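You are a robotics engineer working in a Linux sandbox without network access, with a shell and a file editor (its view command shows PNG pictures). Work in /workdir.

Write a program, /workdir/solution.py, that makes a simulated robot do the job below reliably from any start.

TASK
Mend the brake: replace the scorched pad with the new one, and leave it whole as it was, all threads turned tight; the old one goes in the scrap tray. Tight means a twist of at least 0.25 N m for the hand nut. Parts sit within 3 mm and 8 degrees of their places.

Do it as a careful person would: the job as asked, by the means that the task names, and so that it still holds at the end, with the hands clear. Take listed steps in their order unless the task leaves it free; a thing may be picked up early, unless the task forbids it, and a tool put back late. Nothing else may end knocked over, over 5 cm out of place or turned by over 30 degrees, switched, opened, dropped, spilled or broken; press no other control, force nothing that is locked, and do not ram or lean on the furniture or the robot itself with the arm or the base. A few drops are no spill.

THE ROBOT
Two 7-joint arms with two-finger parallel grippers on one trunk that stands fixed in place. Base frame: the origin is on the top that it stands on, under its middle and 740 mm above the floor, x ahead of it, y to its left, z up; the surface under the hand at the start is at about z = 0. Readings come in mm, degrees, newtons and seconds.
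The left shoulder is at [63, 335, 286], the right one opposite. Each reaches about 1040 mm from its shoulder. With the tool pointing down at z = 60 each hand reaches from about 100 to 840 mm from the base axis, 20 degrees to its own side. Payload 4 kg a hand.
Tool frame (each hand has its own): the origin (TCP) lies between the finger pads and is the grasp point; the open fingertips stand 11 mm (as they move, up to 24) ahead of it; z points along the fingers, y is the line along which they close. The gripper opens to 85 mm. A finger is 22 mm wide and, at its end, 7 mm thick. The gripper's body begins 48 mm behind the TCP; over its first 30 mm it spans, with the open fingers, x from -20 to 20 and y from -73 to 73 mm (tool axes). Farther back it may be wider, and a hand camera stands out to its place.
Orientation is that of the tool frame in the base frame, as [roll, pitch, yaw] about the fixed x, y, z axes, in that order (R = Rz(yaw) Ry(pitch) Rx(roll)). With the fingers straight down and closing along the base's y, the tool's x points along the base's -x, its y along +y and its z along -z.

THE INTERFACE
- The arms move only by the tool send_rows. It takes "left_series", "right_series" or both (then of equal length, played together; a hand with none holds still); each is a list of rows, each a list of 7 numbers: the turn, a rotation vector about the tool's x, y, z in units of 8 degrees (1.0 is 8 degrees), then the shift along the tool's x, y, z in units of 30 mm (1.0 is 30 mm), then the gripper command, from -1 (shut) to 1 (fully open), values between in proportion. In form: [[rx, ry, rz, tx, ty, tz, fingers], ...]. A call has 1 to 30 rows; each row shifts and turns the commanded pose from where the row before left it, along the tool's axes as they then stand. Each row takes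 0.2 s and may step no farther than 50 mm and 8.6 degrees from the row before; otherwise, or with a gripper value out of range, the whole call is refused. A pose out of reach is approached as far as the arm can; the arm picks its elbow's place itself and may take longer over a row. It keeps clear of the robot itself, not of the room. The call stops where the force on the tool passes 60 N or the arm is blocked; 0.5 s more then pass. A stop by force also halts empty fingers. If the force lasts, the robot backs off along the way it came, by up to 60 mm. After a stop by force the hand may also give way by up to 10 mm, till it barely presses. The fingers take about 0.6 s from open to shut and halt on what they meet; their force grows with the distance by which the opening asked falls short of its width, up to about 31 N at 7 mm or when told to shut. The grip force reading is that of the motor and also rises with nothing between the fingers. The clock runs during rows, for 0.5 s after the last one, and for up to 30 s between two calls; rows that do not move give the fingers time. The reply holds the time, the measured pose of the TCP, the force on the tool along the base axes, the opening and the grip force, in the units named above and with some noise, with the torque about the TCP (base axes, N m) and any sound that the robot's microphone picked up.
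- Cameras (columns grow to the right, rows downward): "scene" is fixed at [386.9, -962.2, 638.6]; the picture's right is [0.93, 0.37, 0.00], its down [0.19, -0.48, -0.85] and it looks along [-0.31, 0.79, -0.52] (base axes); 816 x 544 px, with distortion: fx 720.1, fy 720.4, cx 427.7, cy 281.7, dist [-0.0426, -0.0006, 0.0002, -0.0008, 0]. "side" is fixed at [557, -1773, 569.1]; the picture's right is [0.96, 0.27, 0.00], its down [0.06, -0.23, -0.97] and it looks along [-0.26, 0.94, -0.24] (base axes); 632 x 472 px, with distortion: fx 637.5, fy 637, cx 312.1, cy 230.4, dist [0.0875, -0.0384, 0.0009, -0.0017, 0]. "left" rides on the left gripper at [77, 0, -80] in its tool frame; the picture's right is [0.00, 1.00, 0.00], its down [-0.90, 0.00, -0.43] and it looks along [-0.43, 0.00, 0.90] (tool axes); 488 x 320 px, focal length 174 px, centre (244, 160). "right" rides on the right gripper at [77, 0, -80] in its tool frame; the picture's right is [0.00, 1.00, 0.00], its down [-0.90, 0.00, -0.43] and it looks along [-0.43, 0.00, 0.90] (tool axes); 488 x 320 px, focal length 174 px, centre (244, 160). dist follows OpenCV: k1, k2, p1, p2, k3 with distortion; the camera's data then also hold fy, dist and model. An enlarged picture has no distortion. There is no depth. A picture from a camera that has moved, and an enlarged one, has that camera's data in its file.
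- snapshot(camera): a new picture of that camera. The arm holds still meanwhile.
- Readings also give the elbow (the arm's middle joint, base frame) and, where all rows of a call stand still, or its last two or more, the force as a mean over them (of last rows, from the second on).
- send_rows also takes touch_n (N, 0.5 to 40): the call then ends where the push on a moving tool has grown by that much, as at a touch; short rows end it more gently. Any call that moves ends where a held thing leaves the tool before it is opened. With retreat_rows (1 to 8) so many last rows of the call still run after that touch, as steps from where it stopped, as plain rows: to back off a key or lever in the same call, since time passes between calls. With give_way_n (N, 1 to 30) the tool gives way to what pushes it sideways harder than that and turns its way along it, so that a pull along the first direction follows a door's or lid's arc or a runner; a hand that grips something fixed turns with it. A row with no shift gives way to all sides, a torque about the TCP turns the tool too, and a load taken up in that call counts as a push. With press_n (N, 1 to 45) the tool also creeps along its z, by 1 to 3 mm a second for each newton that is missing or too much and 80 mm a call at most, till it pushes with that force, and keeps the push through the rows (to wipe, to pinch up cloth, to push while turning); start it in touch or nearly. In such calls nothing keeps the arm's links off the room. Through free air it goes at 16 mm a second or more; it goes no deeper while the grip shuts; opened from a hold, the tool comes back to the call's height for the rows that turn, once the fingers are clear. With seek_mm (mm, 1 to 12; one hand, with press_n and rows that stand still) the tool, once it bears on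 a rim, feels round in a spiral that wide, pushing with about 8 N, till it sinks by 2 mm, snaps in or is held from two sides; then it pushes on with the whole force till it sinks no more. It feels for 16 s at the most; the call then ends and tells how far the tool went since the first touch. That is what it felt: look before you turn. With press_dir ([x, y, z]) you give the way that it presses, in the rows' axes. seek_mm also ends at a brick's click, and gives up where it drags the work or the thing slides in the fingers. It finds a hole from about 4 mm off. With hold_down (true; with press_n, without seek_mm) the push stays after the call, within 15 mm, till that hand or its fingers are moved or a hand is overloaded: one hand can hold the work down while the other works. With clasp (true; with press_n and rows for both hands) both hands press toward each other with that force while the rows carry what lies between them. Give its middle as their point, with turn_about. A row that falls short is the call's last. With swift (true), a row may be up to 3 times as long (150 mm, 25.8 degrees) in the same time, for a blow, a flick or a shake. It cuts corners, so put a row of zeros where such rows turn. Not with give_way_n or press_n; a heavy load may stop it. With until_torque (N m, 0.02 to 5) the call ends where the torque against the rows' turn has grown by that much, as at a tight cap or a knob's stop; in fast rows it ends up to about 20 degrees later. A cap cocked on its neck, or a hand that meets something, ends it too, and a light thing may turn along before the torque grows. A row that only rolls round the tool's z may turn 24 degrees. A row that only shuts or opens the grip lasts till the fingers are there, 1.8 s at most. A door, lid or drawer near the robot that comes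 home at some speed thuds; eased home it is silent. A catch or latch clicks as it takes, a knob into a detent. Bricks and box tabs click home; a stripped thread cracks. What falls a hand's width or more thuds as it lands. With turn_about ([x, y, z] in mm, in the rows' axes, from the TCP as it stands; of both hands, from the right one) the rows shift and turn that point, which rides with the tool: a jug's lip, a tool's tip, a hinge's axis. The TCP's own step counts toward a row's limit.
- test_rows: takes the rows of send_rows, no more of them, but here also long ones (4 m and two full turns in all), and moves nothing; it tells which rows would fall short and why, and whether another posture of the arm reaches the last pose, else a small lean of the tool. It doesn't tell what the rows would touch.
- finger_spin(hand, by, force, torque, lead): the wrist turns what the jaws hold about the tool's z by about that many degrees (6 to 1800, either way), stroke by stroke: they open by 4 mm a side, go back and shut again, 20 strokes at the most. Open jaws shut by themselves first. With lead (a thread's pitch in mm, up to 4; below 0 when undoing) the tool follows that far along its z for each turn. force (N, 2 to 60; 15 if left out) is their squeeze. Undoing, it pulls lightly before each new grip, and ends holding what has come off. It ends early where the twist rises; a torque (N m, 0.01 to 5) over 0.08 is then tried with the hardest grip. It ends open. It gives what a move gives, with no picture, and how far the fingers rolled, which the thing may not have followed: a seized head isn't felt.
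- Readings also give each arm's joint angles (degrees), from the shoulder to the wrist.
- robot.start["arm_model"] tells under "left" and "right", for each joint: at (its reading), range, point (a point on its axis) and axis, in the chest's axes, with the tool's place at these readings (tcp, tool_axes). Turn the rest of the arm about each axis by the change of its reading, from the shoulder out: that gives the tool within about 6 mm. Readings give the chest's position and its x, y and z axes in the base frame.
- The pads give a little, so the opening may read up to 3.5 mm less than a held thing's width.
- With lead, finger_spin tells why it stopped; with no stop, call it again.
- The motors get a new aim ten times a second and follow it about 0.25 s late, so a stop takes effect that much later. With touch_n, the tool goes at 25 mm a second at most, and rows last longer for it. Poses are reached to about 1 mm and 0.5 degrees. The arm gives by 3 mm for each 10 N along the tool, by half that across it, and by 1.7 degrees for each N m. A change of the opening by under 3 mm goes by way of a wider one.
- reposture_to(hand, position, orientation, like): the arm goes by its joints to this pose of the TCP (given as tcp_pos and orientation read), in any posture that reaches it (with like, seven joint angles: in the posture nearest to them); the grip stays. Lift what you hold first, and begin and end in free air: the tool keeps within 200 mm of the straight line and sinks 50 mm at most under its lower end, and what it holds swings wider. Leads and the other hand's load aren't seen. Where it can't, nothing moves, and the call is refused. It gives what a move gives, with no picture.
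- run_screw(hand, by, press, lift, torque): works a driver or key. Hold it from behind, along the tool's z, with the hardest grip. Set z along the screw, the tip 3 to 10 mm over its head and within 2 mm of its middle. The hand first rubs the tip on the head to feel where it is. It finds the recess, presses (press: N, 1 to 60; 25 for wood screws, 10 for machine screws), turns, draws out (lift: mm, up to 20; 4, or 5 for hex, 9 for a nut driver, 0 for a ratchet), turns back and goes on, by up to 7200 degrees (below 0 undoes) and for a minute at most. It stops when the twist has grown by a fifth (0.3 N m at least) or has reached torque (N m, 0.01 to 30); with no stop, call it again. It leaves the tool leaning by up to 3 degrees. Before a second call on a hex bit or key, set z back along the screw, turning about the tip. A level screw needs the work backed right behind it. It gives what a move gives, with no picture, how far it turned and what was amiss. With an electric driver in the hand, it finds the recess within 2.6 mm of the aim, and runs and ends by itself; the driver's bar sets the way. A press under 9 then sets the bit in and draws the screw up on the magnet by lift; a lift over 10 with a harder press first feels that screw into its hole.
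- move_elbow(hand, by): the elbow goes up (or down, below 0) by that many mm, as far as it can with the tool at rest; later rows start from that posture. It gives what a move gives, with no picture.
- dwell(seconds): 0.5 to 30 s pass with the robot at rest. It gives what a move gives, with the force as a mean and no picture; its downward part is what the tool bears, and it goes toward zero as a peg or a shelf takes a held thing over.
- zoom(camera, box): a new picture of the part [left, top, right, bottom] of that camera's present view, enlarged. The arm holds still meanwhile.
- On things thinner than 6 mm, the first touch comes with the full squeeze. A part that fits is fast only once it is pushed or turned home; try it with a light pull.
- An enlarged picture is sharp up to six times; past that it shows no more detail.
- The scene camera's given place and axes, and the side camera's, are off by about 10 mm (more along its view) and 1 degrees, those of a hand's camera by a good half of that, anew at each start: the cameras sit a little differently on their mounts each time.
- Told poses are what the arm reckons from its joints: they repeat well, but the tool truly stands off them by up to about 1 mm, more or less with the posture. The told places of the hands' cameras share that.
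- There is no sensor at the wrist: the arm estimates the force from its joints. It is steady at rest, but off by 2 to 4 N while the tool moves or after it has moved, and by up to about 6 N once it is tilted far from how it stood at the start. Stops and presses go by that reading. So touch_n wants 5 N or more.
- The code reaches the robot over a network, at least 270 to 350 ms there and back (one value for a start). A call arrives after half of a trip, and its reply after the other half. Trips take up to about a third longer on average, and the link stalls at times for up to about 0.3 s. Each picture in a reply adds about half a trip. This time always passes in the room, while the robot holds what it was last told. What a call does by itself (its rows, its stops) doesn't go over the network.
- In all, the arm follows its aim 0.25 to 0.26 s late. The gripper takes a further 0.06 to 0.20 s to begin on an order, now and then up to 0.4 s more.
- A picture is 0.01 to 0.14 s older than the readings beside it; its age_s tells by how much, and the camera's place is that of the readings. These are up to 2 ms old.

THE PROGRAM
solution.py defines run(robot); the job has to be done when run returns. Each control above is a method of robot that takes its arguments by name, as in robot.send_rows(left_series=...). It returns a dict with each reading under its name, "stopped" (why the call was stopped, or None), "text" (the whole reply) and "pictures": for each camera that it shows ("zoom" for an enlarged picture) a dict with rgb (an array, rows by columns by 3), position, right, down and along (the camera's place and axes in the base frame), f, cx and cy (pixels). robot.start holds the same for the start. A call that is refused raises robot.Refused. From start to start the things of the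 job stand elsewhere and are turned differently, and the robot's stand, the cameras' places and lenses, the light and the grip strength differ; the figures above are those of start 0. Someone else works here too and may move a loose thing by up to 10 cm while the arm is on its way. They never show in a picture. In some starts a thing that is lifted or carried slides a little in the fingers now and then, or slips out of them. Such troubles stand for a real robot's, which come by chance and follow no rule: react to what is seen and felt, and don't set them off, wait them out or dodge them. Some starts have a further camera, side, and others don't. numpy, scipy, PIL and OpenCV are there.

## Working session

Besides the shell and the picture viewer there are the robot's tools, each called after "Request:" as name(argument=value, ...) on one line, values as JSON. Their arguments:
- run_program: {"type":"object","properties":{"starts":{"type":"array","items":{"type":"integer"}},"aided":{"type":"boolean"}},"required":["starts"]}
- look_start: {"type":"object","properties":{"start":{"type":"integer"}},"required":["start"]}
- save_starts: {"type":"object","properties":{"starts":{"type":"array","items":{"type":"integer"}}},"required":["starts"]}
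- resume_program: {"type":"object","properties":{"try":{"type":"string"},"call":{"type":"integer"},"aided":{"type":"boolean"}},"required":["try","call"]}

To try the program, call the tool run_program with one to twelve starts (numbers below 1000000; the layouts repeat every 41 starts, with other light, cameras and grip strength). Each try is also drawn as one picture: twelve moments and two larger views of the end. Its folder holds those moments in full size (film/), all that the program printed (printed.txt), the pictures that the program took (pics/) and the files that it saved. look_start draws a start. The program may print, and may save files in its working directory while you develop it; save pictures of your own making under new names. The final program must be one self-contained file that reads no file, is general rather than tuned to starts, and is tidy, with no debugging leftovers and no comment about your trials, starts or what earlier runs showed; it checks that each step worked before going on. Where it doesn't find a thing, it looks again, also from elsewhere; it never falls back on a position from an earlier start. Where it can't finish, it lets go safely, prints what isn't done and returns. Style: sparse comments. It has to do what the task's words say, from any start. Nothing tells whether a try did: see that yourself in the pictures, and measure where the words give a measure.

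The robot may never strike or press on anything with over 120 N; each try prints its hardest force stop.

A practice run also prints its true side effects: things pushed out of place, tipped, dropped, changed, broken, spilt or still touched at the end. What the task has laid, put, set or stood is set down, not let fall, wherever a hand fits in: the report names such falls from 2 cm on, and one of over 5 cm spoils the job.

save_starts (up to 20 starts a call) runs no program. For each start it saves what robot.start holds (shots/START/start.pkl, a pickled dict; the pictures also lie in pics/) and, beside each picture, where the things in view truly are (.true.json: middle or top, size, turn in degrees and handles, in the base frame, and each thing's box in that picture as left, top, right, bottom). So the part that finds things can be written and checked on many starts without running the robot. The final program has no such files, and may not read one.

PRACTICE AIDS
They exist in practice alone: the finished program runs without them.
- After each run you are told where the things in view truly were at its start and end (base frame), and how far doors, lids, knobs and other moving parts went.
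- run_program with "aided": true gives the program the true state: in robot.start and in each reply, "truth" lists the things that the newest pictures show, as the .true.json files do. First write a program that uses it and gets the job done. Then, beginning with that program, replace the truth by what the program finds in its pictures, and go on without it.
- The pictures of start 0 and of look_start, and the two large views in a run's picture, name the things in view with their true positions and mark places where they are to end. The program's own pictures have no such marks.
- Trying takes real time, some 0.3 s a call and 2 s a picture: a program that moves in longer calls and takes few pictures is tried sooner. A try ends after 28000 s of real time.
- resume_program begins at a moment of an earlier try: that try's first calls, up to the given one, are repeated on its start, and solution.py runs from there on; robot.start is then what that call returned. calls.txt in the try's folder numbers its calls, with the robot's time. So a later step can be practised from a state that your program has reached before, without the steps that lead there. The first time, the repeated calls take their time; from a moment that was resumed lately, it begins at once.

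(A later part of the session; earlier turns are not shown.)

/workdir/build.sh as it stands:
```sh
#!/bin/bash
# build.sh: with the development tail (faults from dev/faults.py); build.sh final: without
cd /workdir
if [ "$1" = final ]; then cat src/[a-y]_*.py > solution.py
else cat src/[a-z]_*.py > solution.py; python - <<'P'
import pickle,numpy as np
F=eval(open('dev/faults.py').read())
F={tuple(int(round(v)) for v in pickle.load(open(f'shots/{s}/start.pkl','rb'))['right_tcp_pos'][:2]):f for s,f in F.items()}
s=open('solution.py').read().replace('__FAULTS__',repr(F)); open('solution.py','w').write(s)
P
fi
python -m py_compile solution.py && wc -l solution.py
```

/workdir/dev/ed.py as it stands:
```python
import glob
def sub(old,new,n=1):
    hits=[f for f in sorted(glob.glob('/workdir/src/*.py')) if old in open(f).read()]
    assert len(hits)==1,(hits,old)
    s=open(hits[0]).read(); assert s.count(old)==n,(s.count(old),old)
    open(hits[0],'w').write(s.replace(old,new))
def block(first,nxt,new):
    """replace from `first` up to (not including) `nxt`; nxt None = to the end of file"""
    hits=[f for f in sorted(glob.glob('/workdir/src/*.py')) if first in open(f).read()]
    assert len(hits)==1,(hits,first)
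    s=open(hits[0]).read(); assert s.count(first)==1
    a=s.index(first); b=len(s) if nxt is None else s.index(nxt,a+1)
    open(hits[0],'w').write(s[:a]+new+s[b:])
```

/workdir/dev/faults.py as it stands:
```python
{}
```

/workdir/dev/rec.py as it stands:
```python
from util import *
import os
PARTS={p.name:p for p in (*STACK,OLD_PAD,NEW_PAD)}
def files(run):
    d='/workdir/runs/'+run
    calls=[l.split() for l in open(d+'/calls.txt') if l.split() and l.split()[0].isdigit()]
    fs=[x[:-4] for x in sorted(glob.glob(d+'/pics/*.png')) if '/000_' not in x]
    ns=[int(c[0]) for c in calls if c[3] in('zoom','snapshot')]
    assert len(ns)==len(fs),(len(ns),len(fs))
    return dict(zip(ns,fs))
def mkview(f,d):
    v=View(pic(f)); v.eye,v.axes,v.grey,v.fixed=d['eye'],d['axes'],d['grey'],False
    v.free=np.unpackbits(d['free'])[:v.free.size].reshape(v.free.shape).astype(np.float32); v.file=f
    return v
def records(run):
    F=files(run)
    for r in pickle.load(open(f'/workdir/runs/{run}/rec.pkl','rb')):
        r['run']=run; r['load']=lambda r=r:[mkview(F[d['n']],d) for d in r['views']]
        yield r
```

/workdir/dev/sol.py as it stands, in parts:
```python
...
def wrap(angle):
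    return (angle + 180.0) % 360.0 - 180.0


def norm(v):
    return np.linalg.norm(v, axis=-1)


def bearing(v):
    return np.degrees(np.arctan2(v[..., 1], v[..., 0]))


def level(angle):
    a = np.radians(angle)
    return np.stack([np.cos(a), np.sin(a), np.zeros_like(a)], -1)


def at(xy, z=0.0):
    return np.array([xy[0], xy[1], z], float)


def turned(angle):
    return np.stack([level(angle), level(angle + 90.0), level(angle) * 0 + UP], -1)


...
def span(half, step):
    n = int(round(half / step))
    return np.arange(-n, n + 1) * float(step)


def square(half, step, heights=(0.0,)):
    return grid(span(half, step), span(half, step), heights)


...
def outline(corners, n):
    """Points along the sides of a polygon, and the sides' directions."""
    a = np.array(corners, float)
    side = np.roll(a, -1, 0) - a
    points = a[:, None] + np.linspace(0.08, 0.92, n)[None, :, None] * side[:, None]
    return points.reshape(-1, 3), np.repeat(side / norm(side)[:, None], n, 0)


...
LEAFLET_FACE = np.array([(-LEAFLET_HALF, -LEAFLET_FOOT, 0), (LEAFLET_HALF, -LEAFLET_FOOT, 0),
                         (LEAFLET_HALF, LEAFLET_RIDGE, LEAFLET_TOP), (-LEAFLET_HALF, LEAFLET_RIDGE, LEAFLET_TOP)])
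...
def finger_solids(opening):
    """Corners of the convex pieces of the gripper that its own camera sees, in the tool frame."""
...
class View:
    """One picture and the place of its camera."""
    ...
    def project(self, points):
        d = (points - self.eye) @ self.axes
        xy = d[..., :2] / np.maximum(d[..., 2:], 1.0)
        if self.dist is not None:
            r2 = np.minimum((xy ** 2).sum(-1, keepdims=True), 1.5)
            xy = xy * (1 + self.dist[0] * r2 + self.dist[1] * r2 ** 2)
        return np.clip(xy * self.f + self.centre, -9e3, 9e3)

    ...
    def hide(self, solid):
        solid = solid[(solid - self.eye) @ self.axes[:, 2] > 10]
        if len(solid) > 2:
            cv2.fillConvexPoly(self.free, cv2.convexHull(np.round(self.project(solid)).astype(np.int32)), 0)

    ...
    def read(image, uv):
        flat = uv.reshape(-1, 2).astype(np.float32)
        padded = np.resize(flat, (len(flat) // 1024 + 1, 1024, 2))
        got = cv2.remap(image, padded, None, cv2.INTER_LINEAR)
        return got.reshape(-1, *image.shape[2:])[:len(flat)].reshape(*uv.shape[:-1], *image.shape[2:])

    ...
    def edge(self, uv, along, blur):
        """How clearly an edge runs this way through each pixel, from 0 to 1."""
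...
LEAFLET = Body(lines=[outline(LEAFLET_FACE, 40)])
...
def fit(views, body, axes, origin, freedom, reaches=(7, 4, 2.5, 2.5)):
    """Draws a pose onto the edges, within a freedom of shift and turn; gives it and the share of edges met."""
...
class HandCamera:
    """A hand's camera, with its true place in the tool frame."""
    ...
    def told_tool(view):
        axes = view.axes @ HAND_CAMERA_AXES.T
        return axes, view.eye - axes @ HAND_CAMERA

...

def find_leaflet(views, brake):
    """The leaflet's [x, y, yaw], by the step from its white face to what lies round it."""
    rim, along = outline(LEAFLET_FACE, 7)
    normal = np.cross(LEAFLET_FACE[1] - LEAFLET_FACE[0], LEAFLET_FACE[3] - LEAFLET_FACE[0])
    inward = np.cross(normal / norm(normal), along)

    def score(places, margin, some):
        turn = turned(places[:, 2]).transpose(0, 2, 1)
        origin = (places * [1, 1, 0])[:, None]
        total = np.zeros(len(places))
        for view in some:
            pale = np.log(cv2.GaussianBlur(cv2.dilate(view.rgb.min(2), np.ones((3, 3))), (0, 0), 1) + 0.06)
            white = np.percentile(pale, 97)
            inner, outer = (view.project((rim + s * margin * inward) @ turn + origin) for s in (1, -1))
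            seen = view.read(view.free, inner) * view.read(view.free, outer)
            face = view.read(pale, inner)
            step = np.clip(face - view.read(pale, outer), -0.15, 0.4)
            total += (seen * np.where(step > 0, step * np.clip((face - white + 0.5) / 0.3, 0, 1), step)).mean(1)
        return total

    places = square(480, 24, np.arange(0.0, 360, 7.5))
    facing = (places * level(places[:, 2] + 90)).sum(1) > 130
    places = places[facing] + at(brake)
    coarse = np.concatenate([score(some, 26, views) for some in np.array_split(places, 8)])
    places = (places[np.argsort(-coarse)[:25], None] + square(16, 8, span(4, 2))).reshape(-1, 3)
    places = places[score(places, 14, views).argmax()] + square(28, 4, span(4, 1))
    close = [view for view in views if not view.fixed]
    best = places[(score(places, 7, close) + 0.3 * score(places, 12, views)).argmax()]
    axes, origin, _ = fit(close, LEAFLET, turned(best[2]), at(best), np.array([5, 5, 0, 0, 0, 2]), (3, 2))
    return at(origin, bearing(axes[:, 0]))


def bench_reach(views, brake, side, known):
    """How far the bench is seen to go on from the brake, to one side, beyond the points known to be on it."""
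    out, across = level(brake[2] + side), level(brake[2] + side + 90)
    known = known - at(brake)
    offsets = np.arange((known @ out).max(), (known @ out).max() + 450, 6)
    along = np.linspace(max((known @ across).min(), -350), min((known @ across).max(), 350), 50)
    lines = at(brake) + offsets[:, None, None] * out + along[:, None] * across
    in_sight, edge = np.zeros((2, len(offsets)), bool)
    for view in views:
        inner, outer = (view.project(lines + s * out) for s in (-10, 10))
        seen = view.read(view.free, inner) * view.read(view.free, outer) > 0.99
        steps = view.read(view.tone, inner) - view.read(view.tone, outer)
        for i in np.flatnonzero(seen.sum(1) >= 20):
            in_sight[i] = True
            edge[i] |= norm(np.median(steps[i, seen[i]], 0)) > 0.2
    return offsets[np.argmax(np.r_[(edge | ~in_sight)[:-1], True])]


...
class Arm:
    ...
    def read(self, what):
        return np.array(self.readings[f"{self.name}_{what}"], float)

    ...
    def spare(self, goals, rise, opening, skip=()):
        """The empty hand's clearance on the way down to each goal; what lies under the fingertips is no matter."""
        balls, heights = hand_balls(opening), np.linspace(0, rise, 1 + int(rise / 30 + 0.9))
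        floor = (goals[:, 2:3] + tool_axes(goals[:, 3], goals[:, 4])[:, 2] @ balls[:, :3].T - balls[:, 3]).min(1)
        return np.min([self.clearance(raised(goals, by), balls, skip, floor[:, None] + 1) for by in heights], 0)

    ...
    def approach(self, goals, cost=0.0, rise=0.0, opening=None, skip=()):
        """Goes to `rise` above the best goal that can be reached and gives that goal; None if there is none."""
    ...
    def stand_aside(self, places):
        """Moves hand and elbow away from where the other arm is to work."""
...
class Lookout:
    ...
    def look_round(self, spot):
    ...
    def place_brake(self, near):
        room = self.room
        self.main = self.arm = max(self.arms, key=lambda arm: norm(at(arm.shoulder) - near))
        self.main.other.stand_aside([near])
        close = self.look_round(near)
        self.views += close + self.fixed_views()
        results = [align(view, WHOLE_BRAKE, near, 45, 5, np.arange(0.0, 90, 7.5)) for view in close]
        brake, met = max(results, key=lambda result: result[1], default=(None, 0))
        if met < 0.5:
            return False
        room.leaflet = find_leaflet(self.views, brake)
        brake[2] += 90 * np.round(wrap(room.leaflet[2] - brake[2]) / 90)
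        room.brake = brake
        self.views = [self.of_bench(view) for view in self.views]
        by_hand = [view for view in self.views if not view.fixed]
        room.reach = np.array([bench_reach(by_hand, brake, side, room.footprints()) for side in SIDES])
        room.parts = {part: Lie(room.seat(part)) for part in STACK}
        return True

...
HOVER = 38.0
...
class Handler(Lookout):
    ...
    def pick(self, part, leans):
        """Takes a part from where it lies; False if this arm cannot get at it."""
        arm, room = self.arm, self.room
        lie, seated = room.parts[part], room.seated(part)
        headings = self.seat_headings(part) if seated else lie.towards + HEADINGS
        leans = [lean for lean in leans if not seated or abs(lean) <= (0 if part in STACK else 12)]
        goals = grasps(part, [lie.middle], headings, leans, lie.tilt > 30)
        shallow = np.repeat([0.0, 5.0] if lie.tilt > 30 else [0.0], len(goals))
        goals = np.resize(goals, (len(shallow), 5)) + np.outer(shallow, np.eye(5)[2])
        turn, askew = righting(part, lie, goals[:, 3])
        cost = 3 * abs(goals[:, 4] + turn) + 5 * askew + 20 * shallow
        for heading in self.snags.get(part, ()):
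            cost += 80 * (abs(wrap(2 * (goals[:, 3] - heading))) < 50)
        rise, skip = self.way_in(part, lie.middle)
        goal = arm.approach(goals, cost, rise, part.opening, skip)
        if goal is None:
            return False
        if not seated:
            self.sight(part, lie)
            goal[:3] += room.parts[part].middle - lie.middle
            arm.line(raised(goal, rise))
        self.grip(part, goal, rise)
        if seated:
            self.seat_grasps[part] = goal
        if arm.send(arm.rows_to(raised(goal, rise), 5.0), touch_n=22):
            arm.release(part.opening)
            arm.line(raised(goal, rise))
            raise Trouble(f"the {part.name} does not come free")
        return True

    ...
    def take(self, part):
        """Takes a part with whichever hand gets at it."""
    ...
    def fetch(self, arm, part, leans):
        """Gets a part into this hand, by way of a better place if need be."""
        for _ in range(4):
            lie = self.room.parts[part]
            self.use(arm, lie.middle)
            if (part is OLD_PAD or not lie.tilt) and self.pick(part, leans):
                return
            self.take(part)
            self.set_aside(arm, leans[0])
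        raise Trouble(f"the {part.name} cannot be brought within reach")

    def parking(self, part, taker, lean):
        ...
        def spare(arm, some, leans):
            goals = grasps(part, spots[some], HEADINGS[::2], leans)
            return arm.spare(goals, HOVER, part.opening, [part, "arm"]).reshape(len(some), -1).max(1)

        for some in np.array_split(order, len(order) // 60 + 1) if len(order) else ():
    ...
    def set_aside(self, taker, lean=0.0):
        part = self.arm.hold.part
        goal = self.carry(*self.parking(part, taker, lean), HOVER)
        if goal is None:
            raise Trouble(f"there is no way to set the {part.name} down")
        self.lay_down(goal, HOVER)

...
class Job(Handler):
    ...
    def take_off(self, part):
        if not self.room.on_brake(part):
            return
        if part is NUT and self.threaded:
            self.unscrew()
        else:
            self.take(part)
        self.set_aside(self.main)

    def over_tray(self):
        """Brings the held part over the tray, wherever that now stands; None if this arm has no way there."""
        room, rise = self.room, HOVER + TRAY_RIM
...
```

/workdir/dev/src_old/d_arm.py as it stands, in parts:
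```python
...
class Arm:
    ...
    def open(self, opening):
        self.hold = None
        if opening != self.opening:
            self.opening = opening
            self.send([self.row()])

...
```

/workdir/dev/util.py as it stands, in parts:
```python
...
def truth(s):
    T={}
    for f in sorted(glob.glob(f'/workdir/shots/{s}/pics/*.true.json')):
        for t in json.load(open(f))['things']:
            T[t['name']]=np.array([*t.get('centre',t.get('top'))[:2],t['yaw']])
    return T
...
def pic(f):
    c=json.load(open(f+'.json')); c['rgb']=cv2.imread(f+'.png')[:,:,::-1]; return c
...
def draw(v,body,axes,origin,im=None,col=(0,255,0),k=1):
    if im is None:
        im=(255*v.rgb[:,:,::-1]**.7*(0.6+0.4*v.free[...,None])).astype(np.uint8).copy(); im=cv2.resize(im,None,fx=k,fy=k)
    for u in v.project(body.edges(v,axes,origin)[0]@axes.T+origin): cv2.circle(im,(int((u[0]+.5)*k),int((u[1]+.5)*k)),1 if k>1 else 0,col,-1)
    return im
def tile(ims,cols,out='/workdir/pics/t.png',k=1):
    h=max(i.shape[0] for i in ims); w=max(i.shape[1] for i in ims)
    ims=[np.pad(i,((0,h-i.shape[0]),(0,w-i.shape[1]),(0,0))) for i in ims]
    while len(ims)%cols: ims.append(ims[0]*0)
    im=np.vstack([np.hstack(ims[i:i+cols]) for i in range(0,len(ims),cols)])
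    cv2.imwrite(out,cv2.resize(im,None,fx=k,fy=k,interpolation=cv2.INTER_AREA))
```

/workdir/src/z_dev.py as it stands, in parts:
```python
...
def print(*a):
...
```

View /workdir/pics/t.png

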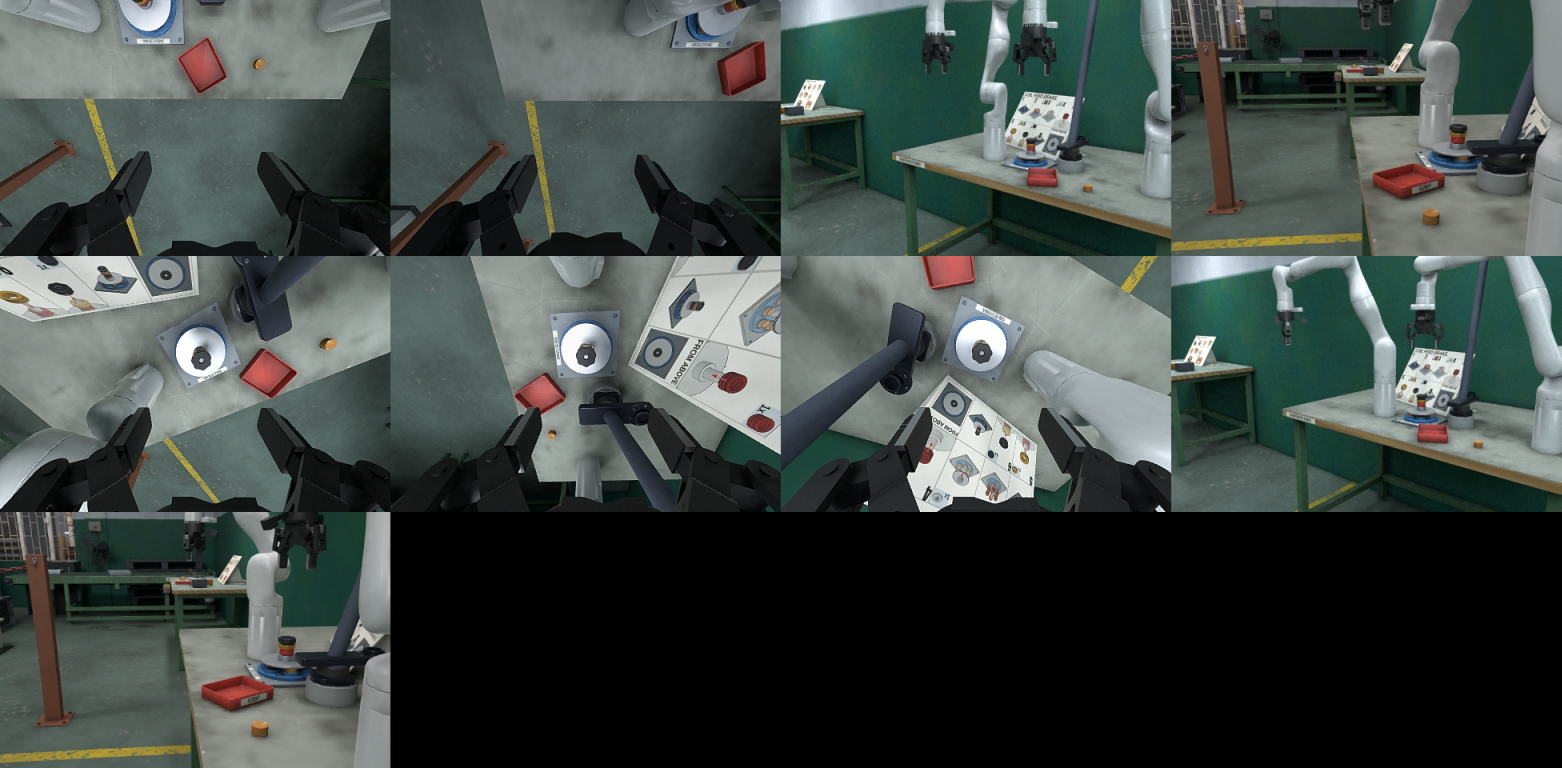

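```bash
cd /workdir/dev && cat > t_leaf2.py <<'P'
from rec import *
import sol,re
def survey(run):
    F=files(run); L=open(f'../runs/{run}/log.txt').read().split('\n')
    m=[l for l in L if ' room ' in l][-1]; n0=int(m[1:].split()[0]); nums=[float(x) for x in re.findall(r'-?\d+\.?\d*',m.split('room')[1])]
    fs=[f[:-4] for f in sorted(glob.glob(f'../runs/{run}/pics/000_*.png'))]+[f for n,f in F.items() if n<=n0 and 'zoom' not in f]
    V=[]
    for f in fs:
        v=View(pic(f)); v.name=os.path.basename(f)
        if 'left' in v.name or 'right' in v.name:
            v.fixed=False; A,t=HandCamera.told_tool(v)
            for solid in finger_solids(85.): v.hide(solid@A.T+t)
        V.append(v)
    return V,np.array(nums[:3]),np.array(nums[3:6])
if __name__=='__main__':
  ims=[]
  for run,T in (('017_start108',(-226,-263,71)),('017_start102',(-207,-150,87))):
    V,b,e=survey(run); print([v.name for v in V])
    for v in [v for v in V if not v.fixed][-3:]+[v for v in V if 'scene' in v.name][-1:]:
        im=draw(v,LEAFLET,turned(float(T[2])),at(T)); draw(v,LEAFLET,turned(e[2]),at(e),im,(0,0,255)); ims.append(cv2.resize(im,(488,320),interpolation=cv2.INTER_AREA))
  tile(ims,4,k=0.85)
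P
python t_leaf2.py; ls ../runs/017_start108 ../runs/017_start108/pics | head -30
```

```text
['000_left', '000_right', '000_scene', '000_side', '009_left', '010_right', '012_scene', '013_side', '021_left', '025_left', '029_left', '030_scene', '031_side']
['000_left', '000_right', '000_scene', '000_side', '009_left', '010_right', '011_scene', '012_side', '021_left', '024_left', '028_left', '030_scene', '031_side']
../runs/017_start108:
calls.txt
film
film.png
log.txt
pics
printed.txt
rec.pkl
solution.py

../runs/017_start108/pics:
000_left.json
000_left.png
000_right.json
000_right.png
000_scene.json
000_scene.png
000_side.json
000_side.png
003_zoom.json
003_zoom.png
008_zoom.json
008_zoom.png
009_left.json
009_left.png
010_right.json
010_right.png
012_scene.json
012_scene.png
013_side.json
```

View /workdir/pics/t.png

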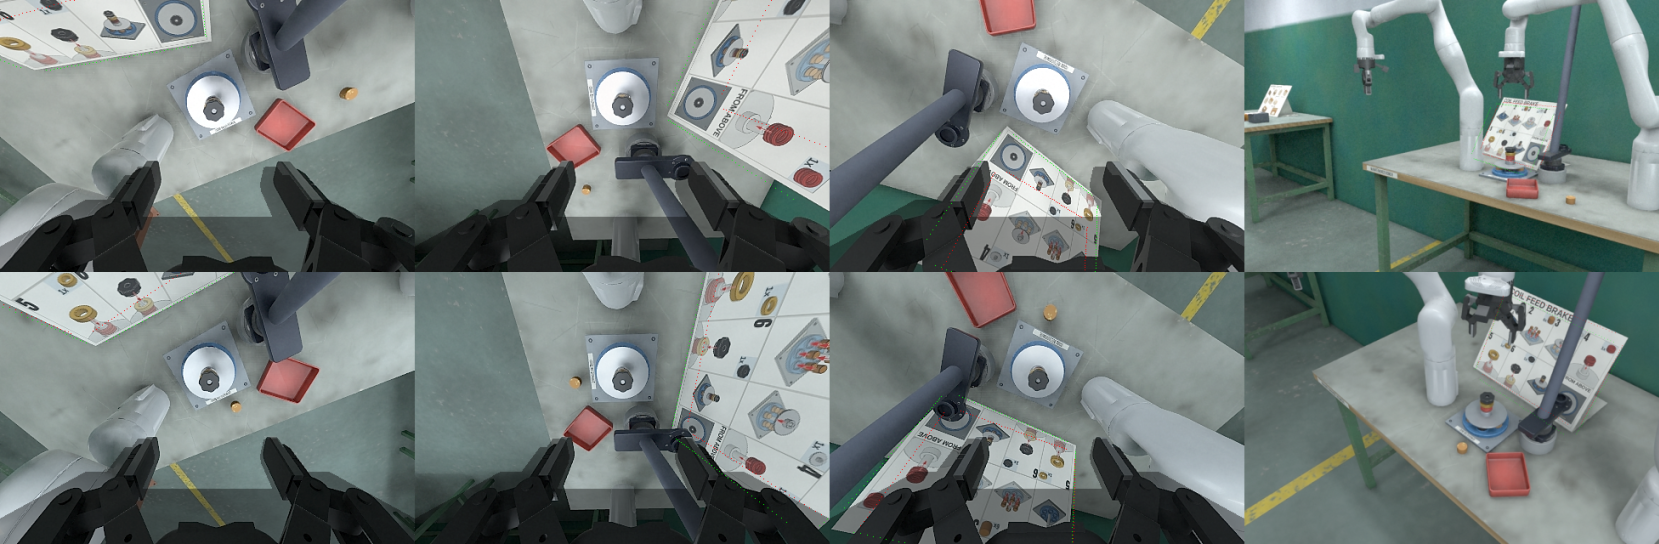

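```bash
cd /workdir/dev && python - <<'P'
from ed import *
block("def find_leaflet(views, brake):","def bench_reach(",'''def find_leaflet(views, brake):
    """The leaflet's [x, y, yaw], by its white face and its rim, and the share of the rim that shows there."""
    rim, along = outline(LEAFLET_FACE, 9)
    normal = np.cross(LEAFLET_FACE[1] - LEAFLET_FACE[0], LEAFLET_FACE[3] - LEAFLET_FACE[0])
    inward = np.cross(normal / norm(normal), along)
    close = [view for view in views if not view.fixed]
    pales = [np.log(cv2.GaussianBlur(cv2.dilate(view.rgb.min(2), np.ones((3, 3))), (0, 0), 1) + 0.06) for view in views]

    def placed(points, places):
        return points @ turned(places[:, 2]).transpose(0, 2, 1) + (places * [1, 1, 0])[:, None]

    def paleness(places, margin):
        total, borders = 0, [placed(rim + s * margin * inward, places) for s in (1, -1)]
        for view, pale in zip(views, pales):
            inner, outer = map(view.project, borders)
            face = view.read(pale, inner)
            step = np.clip(face - view.read(pale, outer), -0.15, 0.4)
            step *= np.where(step > 0, np.clip((face - np.percentile(pale, 97) + 0.5) / 0.3, 0, 1), 1)
            total += (step * view.read(view.free, inner) * view.read(view.free, outer)).mean(1)
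        return total

    def edginess(places, blur):
        total, points, ahead = 0, placed(rim, places), placed(rim + along, places)
        for view in close:
            uv = view.project(points)
            total += (view.edge(uv, view.project(ahead) - uv, blur) * view.read(view.free, uv)).mean(1)
        return total

    def best(places, score, count):
        scores = np.concatenate([score(some) for some in np.array_split(places, len(places) // 4000 + 1)])
        return places[np.argsort(-scores)[:count]]

    def around(places, *extent):
        return np.unique((places[:, None] + square(*extent)).reshape(-1, 3), axis=0)

    places = square(480, 24, np.arange(0.0, 360, 6))
    places = places[(places * level(places[:, 2] + 90)).sum(1) > 130] + at(brake).round()
    places = best(places, lambda some: paleness(some, 24), 400)
    places = best(around(places, 16, 8, span(4, 2)), lambda some: paleness(some, 14) + edginess(some, 2.0), 30)
    place, = best(around(places, 6, 2, span(1, 0.5)), lambda some: paleness(some, 9) + 2 * edginess(some, 0.8), 1)
    axes, origin, met = fit(close, LEAFLET, turned(place[2]), at(place), np.array([5, 5, 0, 0, 0, 2]), (3, 2))
    return at(origin, bearing(axes[:, 0])), met


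''')
P
cat > t_leaf3.py <<'P'
from t_leaf2 import *
KNOWN={26:(-226,-263,71),20:(-207,-150,87)}
runs=sorted(os.path.basename(d) for d in glob.glob('../runs/'+sys.argv[1]))
for run in runs[int(sys.argv[2])::2]:
    V,b,e=survey(run); s=int(run.split('start')[1])%41; T=truth(s).get('leaflet',KNOWN.get(s)); t=time.time()
    g,met=sol.find_leaflet(V,b)
    print(run,s,g if T is None else np.r_[g[:2]-T[:2],wrap(g[2]-T[2])],'old',e if T is None else '','met %.2f %.1fs'%(met,time.time()-t))
P
python -c "import util"; export OMP_NUM_THREADS=1 OPENBLAS_NUM_THREADS=1; (python t_leaf3.py '01[567]_*' 0 & python t_leaf3.py '01[567]_*' 1; wait) | sort
```

```text
015_start0 0 [ 1.1 -1.6 -0.5] old  met 0.71 4.7s
015_start1 1 [ 6.7 -5.1  0.9] old  met 0.64 5.0s
015_start11 11 [0.8 9.4 0.7] old  met 0.69 4.7s
015_start12 12 [-0.6  8.   1.2] old  met 0.67 4.8s
015_start13 13 [ 6.6 -0.7  1.8] old  met 0.68 4.7s
015_start28 28 [-10.4  -7.3  -0.7] old  met 0.72 4.5s
015_start5 5 [1.3 3.8 0.4] old  met 0.69 4.7s
015_start7 7 [-0.2 -5.3 -0.5] old  met 0.62 4.7s
016_start10 10 [ 4.  -3.1 -0.6] old  met 0.72 4.2s
016_start17 17 [-138.8 -296.2   85.1] old [-146.2 -291.6   84.8] met 0.62 4.6s
016_start19 19 [ 0.7 -1.7 -0.5] old  met 0.69 4.6s
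016_start2 2 [-0.1 -6.2  3.9] old  met 0.51 4.7s
016_start21 21 [6.9 5.9 1.6] old  met 0.60 4.7s
016_start3 3 [-208.6  -55.9   75.5] old [-209.3  -55.8   75.8] met 0.68 4.8s
016_start4 4 [4.5 3.3 0.6] old  met 0.66 4.6s
016_start8 8 [ 8.   2.8 -0. ] old  met 0.76 4.6s
017_start100 18 [5.8 5.  0.6] old  met 0.84 4.8s
017_start102 20 [ 0.1 -3.5 -0.6] old  met 0.67 5.0s
017_start104 22 [-7.9 -3.2 -0.4] old  met 0.65 4.7s
017_start105 23 [0.5 4.3 0.5] old  met 0.78 4.8s
017_start106 24 [ 3.5  6.1 -0.6] old  met 0.72 4.5s
017_start107 25 [4.7 4.9 0.6] old  met 0.71 4.6s
017_start108 26 [-5.1 -5.6  2.3] old  met 0.63 5.3s
017_start88 6 [ 9.1 13.  -0.1] old  met 0.59 4.8s
017_start91 9 [4.9 7.1 0.8] old  met 0.51 4.5s
017_start96 14 [3.  5.7 0.1] old  met 0.70 4.5s
017_start97 15 [ 3.1 -2.2  1.2] old  met 0.66 4.7s
017_start98 16 [3.1 5.  0.1] old  met 0.78 4.8s
```

```bash
cd /workdir/dev && python - <<'P'
from ed import *
sub('''        room.leaflet = find_leaflet(self.views, brake)
''','''        room.leaflet, met = find_leaflet(self.views, brake)
        if met < 0.5:
            self.views += self.look_round(at(brake + room.leaflet) / 2)
            room.leaflet, _ = find_leaflet(self.views, brake)
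''')
sub('''        goal = arm.approach(goals, cost, rise, part.opening, skip)
        if goal is None:
            return False
''','''        goal = arm.approach(goals, cost, rise, part.opening, skip)
        if goal is None and (arm.spare(goals, rise, part.opening, [*skip, "arm"]) > 0).any():
            arm.other.stand_aside([room.stud, lie.middle])
            goal = arm.approach(goals, cost, rise, part.opening, skip)
        if goal is None:
            return False
''')
sub('''            self.take(part)
            self.set_aside(arm, leans[0])
''','''            self.room.kept_free.append((None, lie.middle, 0.0))
            self.take(part)
            self.set_aside(arm, leans[0])
''')
sub('''            return arm.spare(goals, HOVER, part.opening, [part, "arm"]).reshape(len(some), -1).max(1)
''','''            skip = [part] if arm is self.arm else [part, "arm"]
            return arm.spare(goals, HOVER, part.opening, skip).reshape(len(some), -1).max(1)
''')
sub('''        self.set_aside(self.main)

''','''        self.set_aside(self.main)
        self.room.kept_free = [entry for entry in self.room.kept_free if entry[0] is not part]

''')
P
cd .. && ./build.sh
```

```text
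2020 solution.py
```

Request:
run_program(starts=[108,109,111,112,113,114,115,116,117,118,119,120], aided=true)

```text
start 108: the program ran to its end; ended at 609 s after 241 calls; force stops 0; side effects: none; picture: runs/018_start108/film.png
truly, at the start (base frame, mm): new pad middle [185.0, 152.0, 10.0], turned -165.0 degrees; pad middle [50.0, -106.0, 32.0], turned 90.0 degrees; pad middle [12.0, -128.0, 32.0], turned 90.0 degrees; pad middle [88.0, -172.0, 32.0], turned 90.0 degrees; pressure plate middle [50.0, -150.0, 52.0], turned 90.0 degrees; brake spring middle [50.0, -150.0, 73.0], turned 90.0 degrees; thrust collar middle [50.0, -150.0, 88.0], turned 90.0 degrees; hand nut middle [50.0, -150.0, 102.0], turned 90.0 degrees; scorched pad middle [88.0, -128.0, 32.0], turned 90.0 degrees; scrap tray top [194.0, -12.0, 4.0], turned -149.0 degrees
truly, at the end (base frame, mm): new pad middle [88.0, -128.0, 32.0], turned 109.0 degrees; pad middle [50.0, -106.0, 32.0], turned 90.0 degrees; pad middle [12.0, -128.0, 32.0], turned 90.0 degrees; pad middle [88.0, -172.0, 32.0], turned 90.0 degrees; pressure plate middle [50.0, -150.0, 52.0], turned 89.0 degrees; brake spring middle [50.0, -150.0, 73.0], turned 86.0 degrees; thrust collar middle [50.0, -150.0, 88.0], turned 107.0 degrees; hand nut middle [50.0, -150.0, 102.0], turned 46.0 degrees; scorched pad middle [194.0, -17.0, 14.0], turned 161.0 degrees; scrap tray top [194.0, -12.0, 4.0], turned -149.0 degrees; scrap tray middle [194.0, -12.0, 15.0], turned -149.0 degrees
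[241] The brake is mended.

start 109: the program ran to its end; ended at 541 s after 241 calls; force stops 0; side effects: none; picture: runs/018_start109/film.png
truly, at the start (base frame, mm): new pad middle [215.0, -124.0, 10.0], turned -84.0 degrees; pad middle [117.0, -134.0, 32.0], turned -45.0 degrees; pad middle [75.0, -146.0, 32.0], turned -45.0 degrees; pad middle [64.0, -188.0, 32.0], turned -45.0 degrees; pressure plate middle [106.0, -177.0, 52.0], turned -45.0 degrees; brake spring middle [106.0, -177.0, 73.0], turned -45.0 degrees; thrust collar middle [106.0, -177.0, 88.0], turned -45.0 degrees; hand nut middle [106.0, -177.0, 102.0], turned -45.0 degrees; scrap tray top [254.0, -420.0, 4.0], turned -26.0 degrees; leaflet middle [385.0, -16.0, 133.0], turned -62.0 degrees; scrap tray middle [254.0, -420.0, 15.0], turned -26.0 degrees
truly, at the end (base frame, mm): new pad middle [95.0, -220.0, 32.0], turned -89.0 degrees; pad middle [137.0, -208.0, 32.0], turned -45.0 degrees; pad middle [117.0, -134.0, 32.0], turned -45.0 degrees; pad middle [75.0, -146.0, 32.0], turned -45.0 degrees; pad middle [64.0, -188.0, 32.0], turned -45.0 degrees; pressure plate middle [106.0, -177.0, 52.0], turned -60.0 degrees; brake spring middle [107.0, -177.0, 73.0], turned -46.0 degrees; thrust collar middle [106.0, -177.0, 88.0], turned -46.0 degrees; hand nut middle [106.0, -177.0, 102.0], turned -7.0 degrees; scorched pad middle [251.0, -415.0, 14.0], turned -41.0 degrees; scrap tray top [254.0, -420.0, 4.0], turned -26.0 degrees; scrap tray middle [254.0, -420.0, 15.0], turned -26.0 degrees; leaflet middle [385.0, -16.0, 133.0], turned -62.0 degrees
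[241] The brake is mended.

start 111: the program ran to its end; ended at 561 s after 246 calls; force stops 0; side effects: none; picture: runs/018_start111/film.png
truly, at the start (base frame, mm): new pad middle [238.0, -445.0, 10.0], turned 158.0 degrees; pad middle [243.0, -314.0, 32.0], turned -45.0 degrees; pad middle [255.0, -272.0, 32.0], turned -45.0 degrees; pressure plate middle [212.0, -283.0, 52.0], turned -45.0 degrees; brake spring middle [212.0, -283.0, 73.0], turned -45.0 degrees; thrust collar middle [212.0, -283.0, 88.0], turned -45.0 degrees; hand nut middle [212.0, -283.0, 102.0], turned -45.0 degrees; scorched pad middle [201.0, -325.0, 32.0], turned -45.0 degrees; scrap tray top [467.0, -453.0, 4.0], turned -45.0 degrees; leaflet middle [399.0, -85.0, 133.0], turned -25.0 degrees; scrap tray middle [467.0, -453.0, 15.0], turned -45.0 degrees
truly, at the end (base frame, mm): new pad middle [200.0, -326.0, 32.0], turned 153.0 degrees; pad middle [243.0, -314.0, 32.0], turned -45.0 degrees; pad middle [255.0, -272.0, 32.0], turned -45.0 degrees; pressure plate middle [212.0, -283.0, 52.0], turned -33.0 degrees; brake spring middle [213.0, -283.0, 73.0], turned -46.0 degrees; thrust collar middle [212.0, -283.0, 88.0], turned -45.0 degrees; hand nut middle [212.0, -283.0, 102.0], turned 96.0 degrees; scorched pad middle [464.0, -448.0, 14.0], turned 18.0 degrees; scrap tray top [467.0, -453.0, 4.0], turned -45.0 degrees; leaflet middle [399.0, -85.0, 133.0], turned -25.0 degrees; scrap tray middle [467.0, -453.0, 15.0], turned -45.0 degrees
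[246] The brake is mended.

start 112: the program ran to its end; ended at 595 s after 234 calls; force stops 0; side effects: none; picture: runs/018_start112/film.png
truly, at the start (base frame, mm): new pad middle [290.0, -324.0, 10.0], turned -16.0 degrees; pad middle [208.0, -279.0, 32.0], turned -45.0 degrees; pad middle [188.0, -205.0, 32.0], turned -45.0 degrees; pad middle [146.0, -216.0, 32.0], turned -45.0 degrees; pad middle [134.0, -259.0, 32.0], turned -45.0 degrees; pressure plate middle [177.0, -248.0, 52.0], turned -45.0 degrees; brake spring middle [177.0, -248.0, 73.0], turned -45.0 degrees; thrust collar middle [177.0, -248.0, 88.0], turned -45.0 degrees; hand nut middle [177.0, -248.0, 102.0], turned -45.0 degrees; scorched pad middle [165.0, -290.0, 32.0], turned -45.0 degrees; scrap tray top [431.0, -417.0, 4.0], turned -45.0 degrees; leaflet middle [353.0, -55.0, 133.0], turned -52.0 degrees; scrap tray middle [431.0, -417.0, 15.0], turned -45.0 degrees
truly, at the end (base frame, mm): new pad middle [165.0, -290.0, 32.0], turned 70.0 degrees; pad middle [208.0, -279.0, 32.0], turned -45.0 degrees; pad middle [219.0, -236.0, 32.0], turned -45.0 degrees; pad middle [188.0, -205.0, 32.0], turned -45.0 degrees; pad middle [146.0, -217.0, 32.0], turned -45.0 degrees; pad middle [134.0, -259.0, 32.0], turned -45.0 degrees; pressure plate middle [177.0, -248.0, 52.0], turned -84.0 degrees; brake spring middle [176.0, -248.0, 73.0], turned -55.0 degrees; thrust collar middle [177.0, -248.0, 88.0], turned -51.0 degrees; hand nut middle [177.0, -248.0, 102.0], turned -9.0 degrees; scorched pad middle [432.0, -420.0, 14.0], turned -161.0 degrees; scrap tray top [431.0, -417.0, 4.0], turned -45.0 degrees; leaflet middle [353.0, -55.0, 133.0], turned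 -52.0 degrees; scrap tray middle [431.0, -417.0, 15.0], turned -45.0 degrees
[234] The brake is mended.

start 113: the program ran to its end; ended at 587 s after 251 calls; force stops 0; side effects: none; picture: runs/018_start113/film.png
truly, at the start (base frame, mm): new pad middle [349.0, -559.0, 10.0], turned -152.0 degrees; pad middle [243.0, -314.0, 32.0], turned -45.0 degrees; pad middle [255.0, -272.0, 32.0], turned -45.0 degrees; pad middle [223.0, -240.0, 32.0], turned -45.0 degrees; pad middle [181.0, -252.0, 32.0], turned -45.0 degrees; pad middle [170.0, -294.0, 32.0], turned -45.0 degrees; pressure plate middle [212.0, -283.0, 52.0], turned -45.0 degrees; brake spring middle [212.0, -283.0, 73.0], turned -45.0 degrees; thrust collar middle [212.0, -283.0, 88.0], turned -45.0 degrees; hand nut middle [212.0, -283.0, 102.0], turned -45.0 degrees; scorched pad middle [201.0, -325.0, 32.0], turned -45.0 degrees; scrap tray top [380.0, -376.0, 4.0], turned -100.0 degrees; leaflet middle [396.0, -25.0, 133.0], turned -51.0 degrees; scrap tray middle [380.0, -376.0, 15.0], turned -100.0 degrees
truly, at the end (base frame, mm): new pad middle [200.0, -325.0, 32.0], turned 167.0 degrees; pad middle [243.0, -314.0, 32.0], turned -45.0 degrees; pad middle [224.0, -240.0, 32.0], turned -45.0 degrees; pad middle [181.0, -252.0, 32.0], turned -45.0 degrees; pad middle [170.0, -294.0, 32.0], turned -45.0 degrees; pressure plate middle [212.0, -283.0, 52.0], turned 29.0 degrees; brake spring middle [212.0, -283.0, 73.0], turned -46.0 degrees; thrust collar middle [212.0, -283.0, 88.0], turned -32.0 degrees; hand nut middle [212.0, -283.0, 102.0], turned -78.0 degrees; scorched pad middle [376.0, -373.0, 14.0], turned 26.0 degrees; scrap tray top [380.0,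 -376.0, 4.0], turned -100.0 degrees; scrap tray middle [380.0, -376.0, 15.0], turned -100.0 degrees; leaflet middle [396.0, -25.0, 133.0], turned -51.0 degrees
[251] The brake is mended.

start 114: the program ran to its end; ended at 585 s after 260 calls; force stops 0; side effects: none; picture: runs/018_start114/film.png
truly, at the start (base frame, mm): new pad middle [262.0, -450.0, 10.0], turned 23.0 degrees; pad middle [153.0, -170.0, 32.0], turned -45.0 degrees; pad middle [110.0, -181.0, 32.0], turned -45.0 degrees; pad middle [99.0, -224.0, 32.0], turned -45.0 degrees; pressure plate middle [141.0, -212.0, 52.0], turned -45.0 degrees; brake spring middle [141.0, -212.0, 73.0], turned -45.0 degrees; thrust collar middle [141.0, -212.0, 88.0], turned -45.0 degrees; hand nut middle [141.0, -212.0, 102.0], turned -45.0 degrees; scrap tray top [316.0, -330.0, 4.0], turned -159.0 degrees; leaflet middle [383.0, 27.0, 133.0], turned -52.0 degrees; scrap tray middle [316.0, -330.0, 15.0], turned -159.0 degrees
truly, at the end (base frame, mm): new pad middle [130.0, -254.0, 32.0], turned 170.0 degrees; pad middle [153.0, -170.0, 32.0], turned -45.0 degrees; pad middle [110.0, -181.0, 32.0], turned -45.0 degrees; pad middle [99.0, -223.0, 32.0], turned -45.0 degrees; pressure plate middle [142.0, -212.0, 52.0], turned -31.0 degrees; brake spring middle [142.0, -212.0, 73.0], turned -46.0 degrees; thrust collar middle [141.0, -212.0, 88.0], turned -46.0 degrees; hand nut middle [141.0, -212.0, 102.0], turned -30.0 degrees; scorched pad middle [317.0, -330.0, 14.0], turned -42.0 degrees; scrap tray top [316.0, -330.0, 4.0], turned -159.0 degrees; scrap tray middle [316.0, -330.0, 15.0], turned -159.0 degrees; leaflet middle [383.0, 27.0, 133.0], turned -52.0 degrees
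[260] The brake is mended.

start 115: the program ran to its end; ended at 585 s after 249 calls; force stops 0; side effects: none; picture: runs/018_start115/film.png
truly, at the start (base frame, mm): new pad middle [364.0, -576.0, 10.0], turned 57.0 degrees; pad middle [243.0, -314.0, 32.0], turned -45.0 degrees; pad middle [255.0, -272.0, 32.0], turned -45.0 degrees; pad middle [170.0, -294.0, 32.0], turned -45.0 degrees; pressure plate middle [212.0, -283.0, 52.0], turned -45.0 degrees; brake spring middle [212.0, -283.0, 73.0], turned -45.0 degrees; thrust collar middle [212.0, -283.0, 88.0], turned -45.0 degrees; hand nut middle [212.0, -283.0, 102.0], turned -45.0 degrees; scorched pad middle [201.0, -325.0, 32.0], turned -45.0 degrees; scrap tray top [371.0, -374.0, 4.0], turned 53.0 degrees; leaflet middle [492.0, -154.0, 133.0], turned -51.0 degrees; scrap tray middle [371.0, -374.0, 15.0], turned 53.0 degrees
truly, at the end (base frame, mm): new pad middle [200.0, -326.0, 32.0], turned 37.0 degrees; pad middle [243.0, -314.0, 32.0], turned -45.0 degrees; pad middle [255.0, -272.0, 32.0], turned -45.0 degrees; pad middle [169.0, -294.0, 32.0], turned -45.0 degrees; pressure plate middle [212.0, -283.0, 52.0], turned -33.0 degrees; brake spring middle [213.0, -283.0, 73.0], turned -50.0 degrees; thrust collar middle [212.0, -283.0, 88.0], turned -45.0 degrees; hand nut middle [212.0, -283.0, 102.0], turned -64.0 degrees; scorched pad middle [369.0, -374.0, 14.0], turned 3.0 degrees; scrap tray top [371.0, -374.0, 4.0], turned 53.0 degrees; leaflet middle [492.0, -154.0, 133.0], turned -51.0 degrees; scrap tray middle [371.0, -374.0, 15.0], turned 53.0 degrees
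[249] The brake is mended.

start 116: the program ran to its end; ended at 557 s after 240 calls; force stops 0; side effects: none; picture: runs/018_start116/film.png
truly, at the start (base frame, mm): new pad middle [243.0, -441.0, 10.0], turned 118.0 degrees; pad middle [243.0, -314.0, 32.0], turned -45.0 degrees; pad middle [223.0, -240.0, 32.0], turned -45.0 degrees; pad middle [181.0, -252.0, 32.0], turned -45.0 degrees; pad middle [170.0, -294.0, 32.0], turned -45.0 degrees; pressure plate middle [212.0, -283.0, 52.0], turned -45.0 degrees; brake spring middle [212.0, -283.0, 73.0], turned -45.0 degrees; thrust collar middle [212.0, -283.0, 88.0], turned -45.0 degrees; hand nut middle [212.0, -283.0, 102.0], turned -45.0 degrees; scorched pad middle [201.0, -325.0, 32.0], turned -45.0 degrees; scrap tray top [392.0, -442.0, 4.0], turned 102.0 degrees; leaflet middle [402.0, -94.0, 133.0], turned -55.0 degrees; scrap tray middle [392.0, -442.0, 15.0], turned 102.0 degrees
truly, at the end (base frame, mm): new pad middle [200.0, -326.0, 32.0], turned 92.0 degrees; pad middle [243.0, -314.0, 32.0], turned -45.0 degrees; pad middle [223.0, -240.0, 32.0], turned -45.0 degrees; pad middle [181.0, -252.0, 32.0], turned -45.0 degrees; pad middle [170.0, -294.0, 32.0], turned -45.0 degrees; pressure plate middle [212.0, -283.0, 52.0], turned 15.0 degrees; brake spring middle [212.0, -283.0, 73.0], turned -45.0 degrees; thrust collar middle [212.0, -282.0, 88.0], turned -32.0 degrees; hand nut middle [212.0, -283.0, 102.0], turned 95.0 degrees; scorched pad middle [386.0, -440.0, 14.0], turned -19.0 degrees; scrap tray top [392.0, -442.0, 4.0], turned 102.0 degrees; leaflet middle [402.0, -94.0, 133.0], turned -55.0 degrees; scrap tray middle [392.0, -442.0, 15.0], turned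 102.0 degrees
[240] The brake is mended.

start 117: the program ran to its end; ended at 651 s after 321 calls; force stops 0; side effects: none; picture: runs/018_start117/film.png
truly, at the start (base frame, mm): new pad middle [61.0, 243.0, 10.0], turned -63.0 degrees; pad middle [181.0, 252.0, 32.0], turned -135.0 degrees; pad middle [224.0, 240.0, 32.0], turned -135.0 degrees; pressure plate middle [212.0, 283.0, 52.0], turned -135.0 degrees; brake spring middle [212.0, 283.0, 73.0], turned -135.0 degrees; thrust collar middle [212.0, 283.0, 88.0], turned -135.0 degrees; hand nut middle [212.0, 283.0, 102.0], turned -135.0 degrees; scorched pad middle [170.0, 294.0, 32.0], turned -135.0 degrees; scrap tray top [78.0, 122.0, 4.0], turned -147.0 degrees; leaflet middle [458.0, 211.0, 133.0], turned -122.0 degrees; scrap tray middle [78.0, 122.0, 15.0], turned -147.0 degrees
truly, at the end (base frame, mm): new pad middle [170.0, 294.0, 32.0], turned -13.0 degrees; pad middle [181.0, 251.0, 32.0], turned -135.0 degrees; pad middle [224.0, 240.0, 32.0], turned -135.0 degrees; pressure plate middle [212.0, 283.0, 52.0], turned -75.0 degrees; brake spring middle [213.0, 283.0, 73.0], turned 45.0 degrees; thrust collar middle [212.0, 283.0, 88.0], turned -140.0 degrees; hand nut middle [212.0, 283.0, 102.0], turned -150.0 degrees; scorched pad middle [83.0, 120.0, 14.0], turned -154.0 degrees; scrap tray top [78.0, 122.0, 4.0], turned -147.0 degrees; scrap tray middle [78.0, 122.0, 15.0], turned -147.0 degrees; leaflet middle [458.0, 211.0, 133.0], turned -122.0 degrees
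[142] Setback: the pressure plate is out of reach.
[321] The brake is mended.

start 118: the program ran to its end; ended at 614 s after 262 calls; force stops 0; side effects: none; picture: runs/018_start118/film.png
truly, at the start (base frame, mm): new pad middle [427.0, -533.0, 10.0], turned -164.0 degrees; pad middle [243.0, -314.0, 32.0], turned -45.0 degrees; pad middle [255.0, -272.0, 32.0], turned -45.0 degrees; pad middle [223.0, -240.0, 32.0], turned -45.0 degrees; pad middle [181.0, -252.0, 32.0], turned -45.0 degrees; pad middle [170.0, -294.0, 32.0], turned -45.0 degrees; pressure plate middle [212.0, -283.0, 52.0], turned -45.0 degrees; brake spring middle [212.0, -283.0, 73.0], turned -45.0 degrees; thrust collar middle [212.0, -283.0, 88.0], turned -45.0 degrees; hand nut middle [212.0, -283.0, 102.0], turned -45.0 degrees; scorched pad middle [201.0, -325.0, 32.0], turned -45.0 degrees; scrap tray top [375.0, -349.0, 4.0], turned 48.0 degrees; leaflet middle [437.0, -77.0, 133.0], turned -42.0 degrees; scrap tray middle [375.0, -349.0, 15.0], turned 48.0 degrees
truly, at the end (base frame, mm): new pad middle [201.0, -326.0, 32.0], turned -69.0 degrees; pad middle [243.0, -314.0, 32.0], turned -45.0 degrees; pad middle [255.0, -272.0, 32.0], turned -45.0 degrees; pad middle [223.0, -240.0, 32.0], turned -45.0 degrees; pad middle [181.0, -252.0, 32.0], turned -45.0 degrees; pad middle [170.0, -294.0, 32.0], turned -45.0 degrees; pressure plate middle [212.0, -283.0, 52.0], turned 44.0 degrees; brake spring middle [212.0, -283.0, 73.0], turned -46.0 degrees; thrust collar middle [212.0, -283.0, 88.0], turned -45.0 degrees; hand nut middle [212.0, -283.0, 102.0], turned 106.0 degrees; scorched pad middle [371.0, -348.0, 14.0], turned -4.0 degrees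; scrap tray top [375.0, -349.0, 4.0], turned 48.0 degrees; scrap tray middle [375.0, -349.0, 15.0], turned 48.0 degrees; leaflet middle [437.0, -77.0, 133.0], turned -42.0 degrees
[262] The brake is mended.

start 119: the program ran to its end; ended at 585 s after 272 calls; force stops 0; side effects: none; picture: runs/018_start119/film.png
truly, at the start (base frame, mm): new pad middle [197.0, -452.0, 10.0], turned -92.0 degrees; pad middle [243.0, -314.0, 32.0], turned -45.0 degrees; pad middle [170.0, -294.0, 32.0], turned -45.0 degrees; pressure plate middle [212.0, -283.0, 52.0], turned -45.0 degrees; brake spring middle [212.0, -283.0, 73.0], turned -45.0 degrees; thrust collar middle [212.0, -283.0, 88.0], turned -45.0 degrees; hand nut middle [212.0, -283.0, 102.0], turned -45.0 degrees; scorched pad middle [201.0, -325.0, 32.0], turned -45.0 degrees; scrap tray top [372.0, -393.0, 4.0], turned 129.0 degrees; leaflet middle [406.0, -69.0, 133.0], turned -56.0 degrees; scrap tray middle [372.0, -393.0, 15.0], turned 129.0 degrees
truly, at the end (base frame, mm): new pad middle [201.0, -326.0, 32.0], turned -36.0 degrees; pad middle [243.0, -314.0, 32.0], turned -45.0 degrees; pad middle [255.0, -272.0, 32.0], turned -45.0 degrees; pad middle [170.0, -294.0, 32.0], turned -45.0 degrees; pressure plate middle [212.0, -283.0, 52.0], turned -32.0 degrees; brake spring middle [213.0, -283.0, 73.0], turned -46.0 degrees; thrust collar middle [212.0, -282.0, 88.0], turned -48.0 degrees; hand nut middle [212.0, -283.0, 102.0], turned 96.0 degrees; scorched pad middle [370.0, -393.0, 14.0], turned -27.0 degrees; scrap tray top [372.0, -393.0, 4.0], turned 129.0 degrees; scrap tray middle [372.0, -393.0, 15.0], turned 129.0 degrees; leaflet middle [406.0, -69.0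, 133.0], turned -56.0 degrees
[151] Setback: the left arm finds no way there.
[199] Setback: the brake spring does not sit in its place.
[272] The brake is mended.

start 120: the program ran to its end; ended at 549 s after 241 calls; force stops 0; side effects: none; picture: runs/018_start120/film.png
truly, at the start (base frame, mm): new pad middle [450.0, -406.0, 10.0], turned -30.0 degrees; pad middle [243.0, -314.0, 32.0], turned -45.0 degrees; pressure plate middle [212.0, -283.0, 52.0], turned -45.0 degrees; brake spring middle [212.0, -283.0, 73.0], turned -45.0 degrees; thrust collar middle [212.0, -283.0, 88.0], turned -45.0 degrees; hand nut middle [212.0, -283.0, 102.0], turned -45.0 degrees; scorched pad middle [201.0, -325.0, 32.0], turned -45.0 degrees; scrap tray top [373.0, -489.0, 4.0], turned -117.0 degrees; leaflet middle [507.0, -120.0, 133.0], turned -53.0 degrees; scrap tray middle [373.0, -489.0, 15.0], turned -117.0 degrees
truly, at the end (base frame, mm): new pad middle [201.0, -325.0, 32.0], turned 101.0 degrees; pad middle [243.0, -314.0, 32.0], turned -45.0 degrees; pressure plate middle [212.0, -283.0, 52.0], turned -27.0 degrees; brake spring middle [212.0, -282.0, 73.0], turned -31.0 degrees; thrust collar middle [212.0, -282.0, 88.0], turned -48.0 degrees; hand nut middle [212.0, -283.0, 102.0], turned -84.0 degrees; scorched pad middle [369.0, -491.0, 14.0], turned -176.0 degrees; scrap tray top [373.0, -489.0, 4.0], turned -117.0 degrees; leaflet middle [507.0, -120.0, 133.0], turned -53.0 degrees; scrap tray middle [373.0, -489.0, 15.0], turned -117.0 degrees
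[241] The brake is mended.
```

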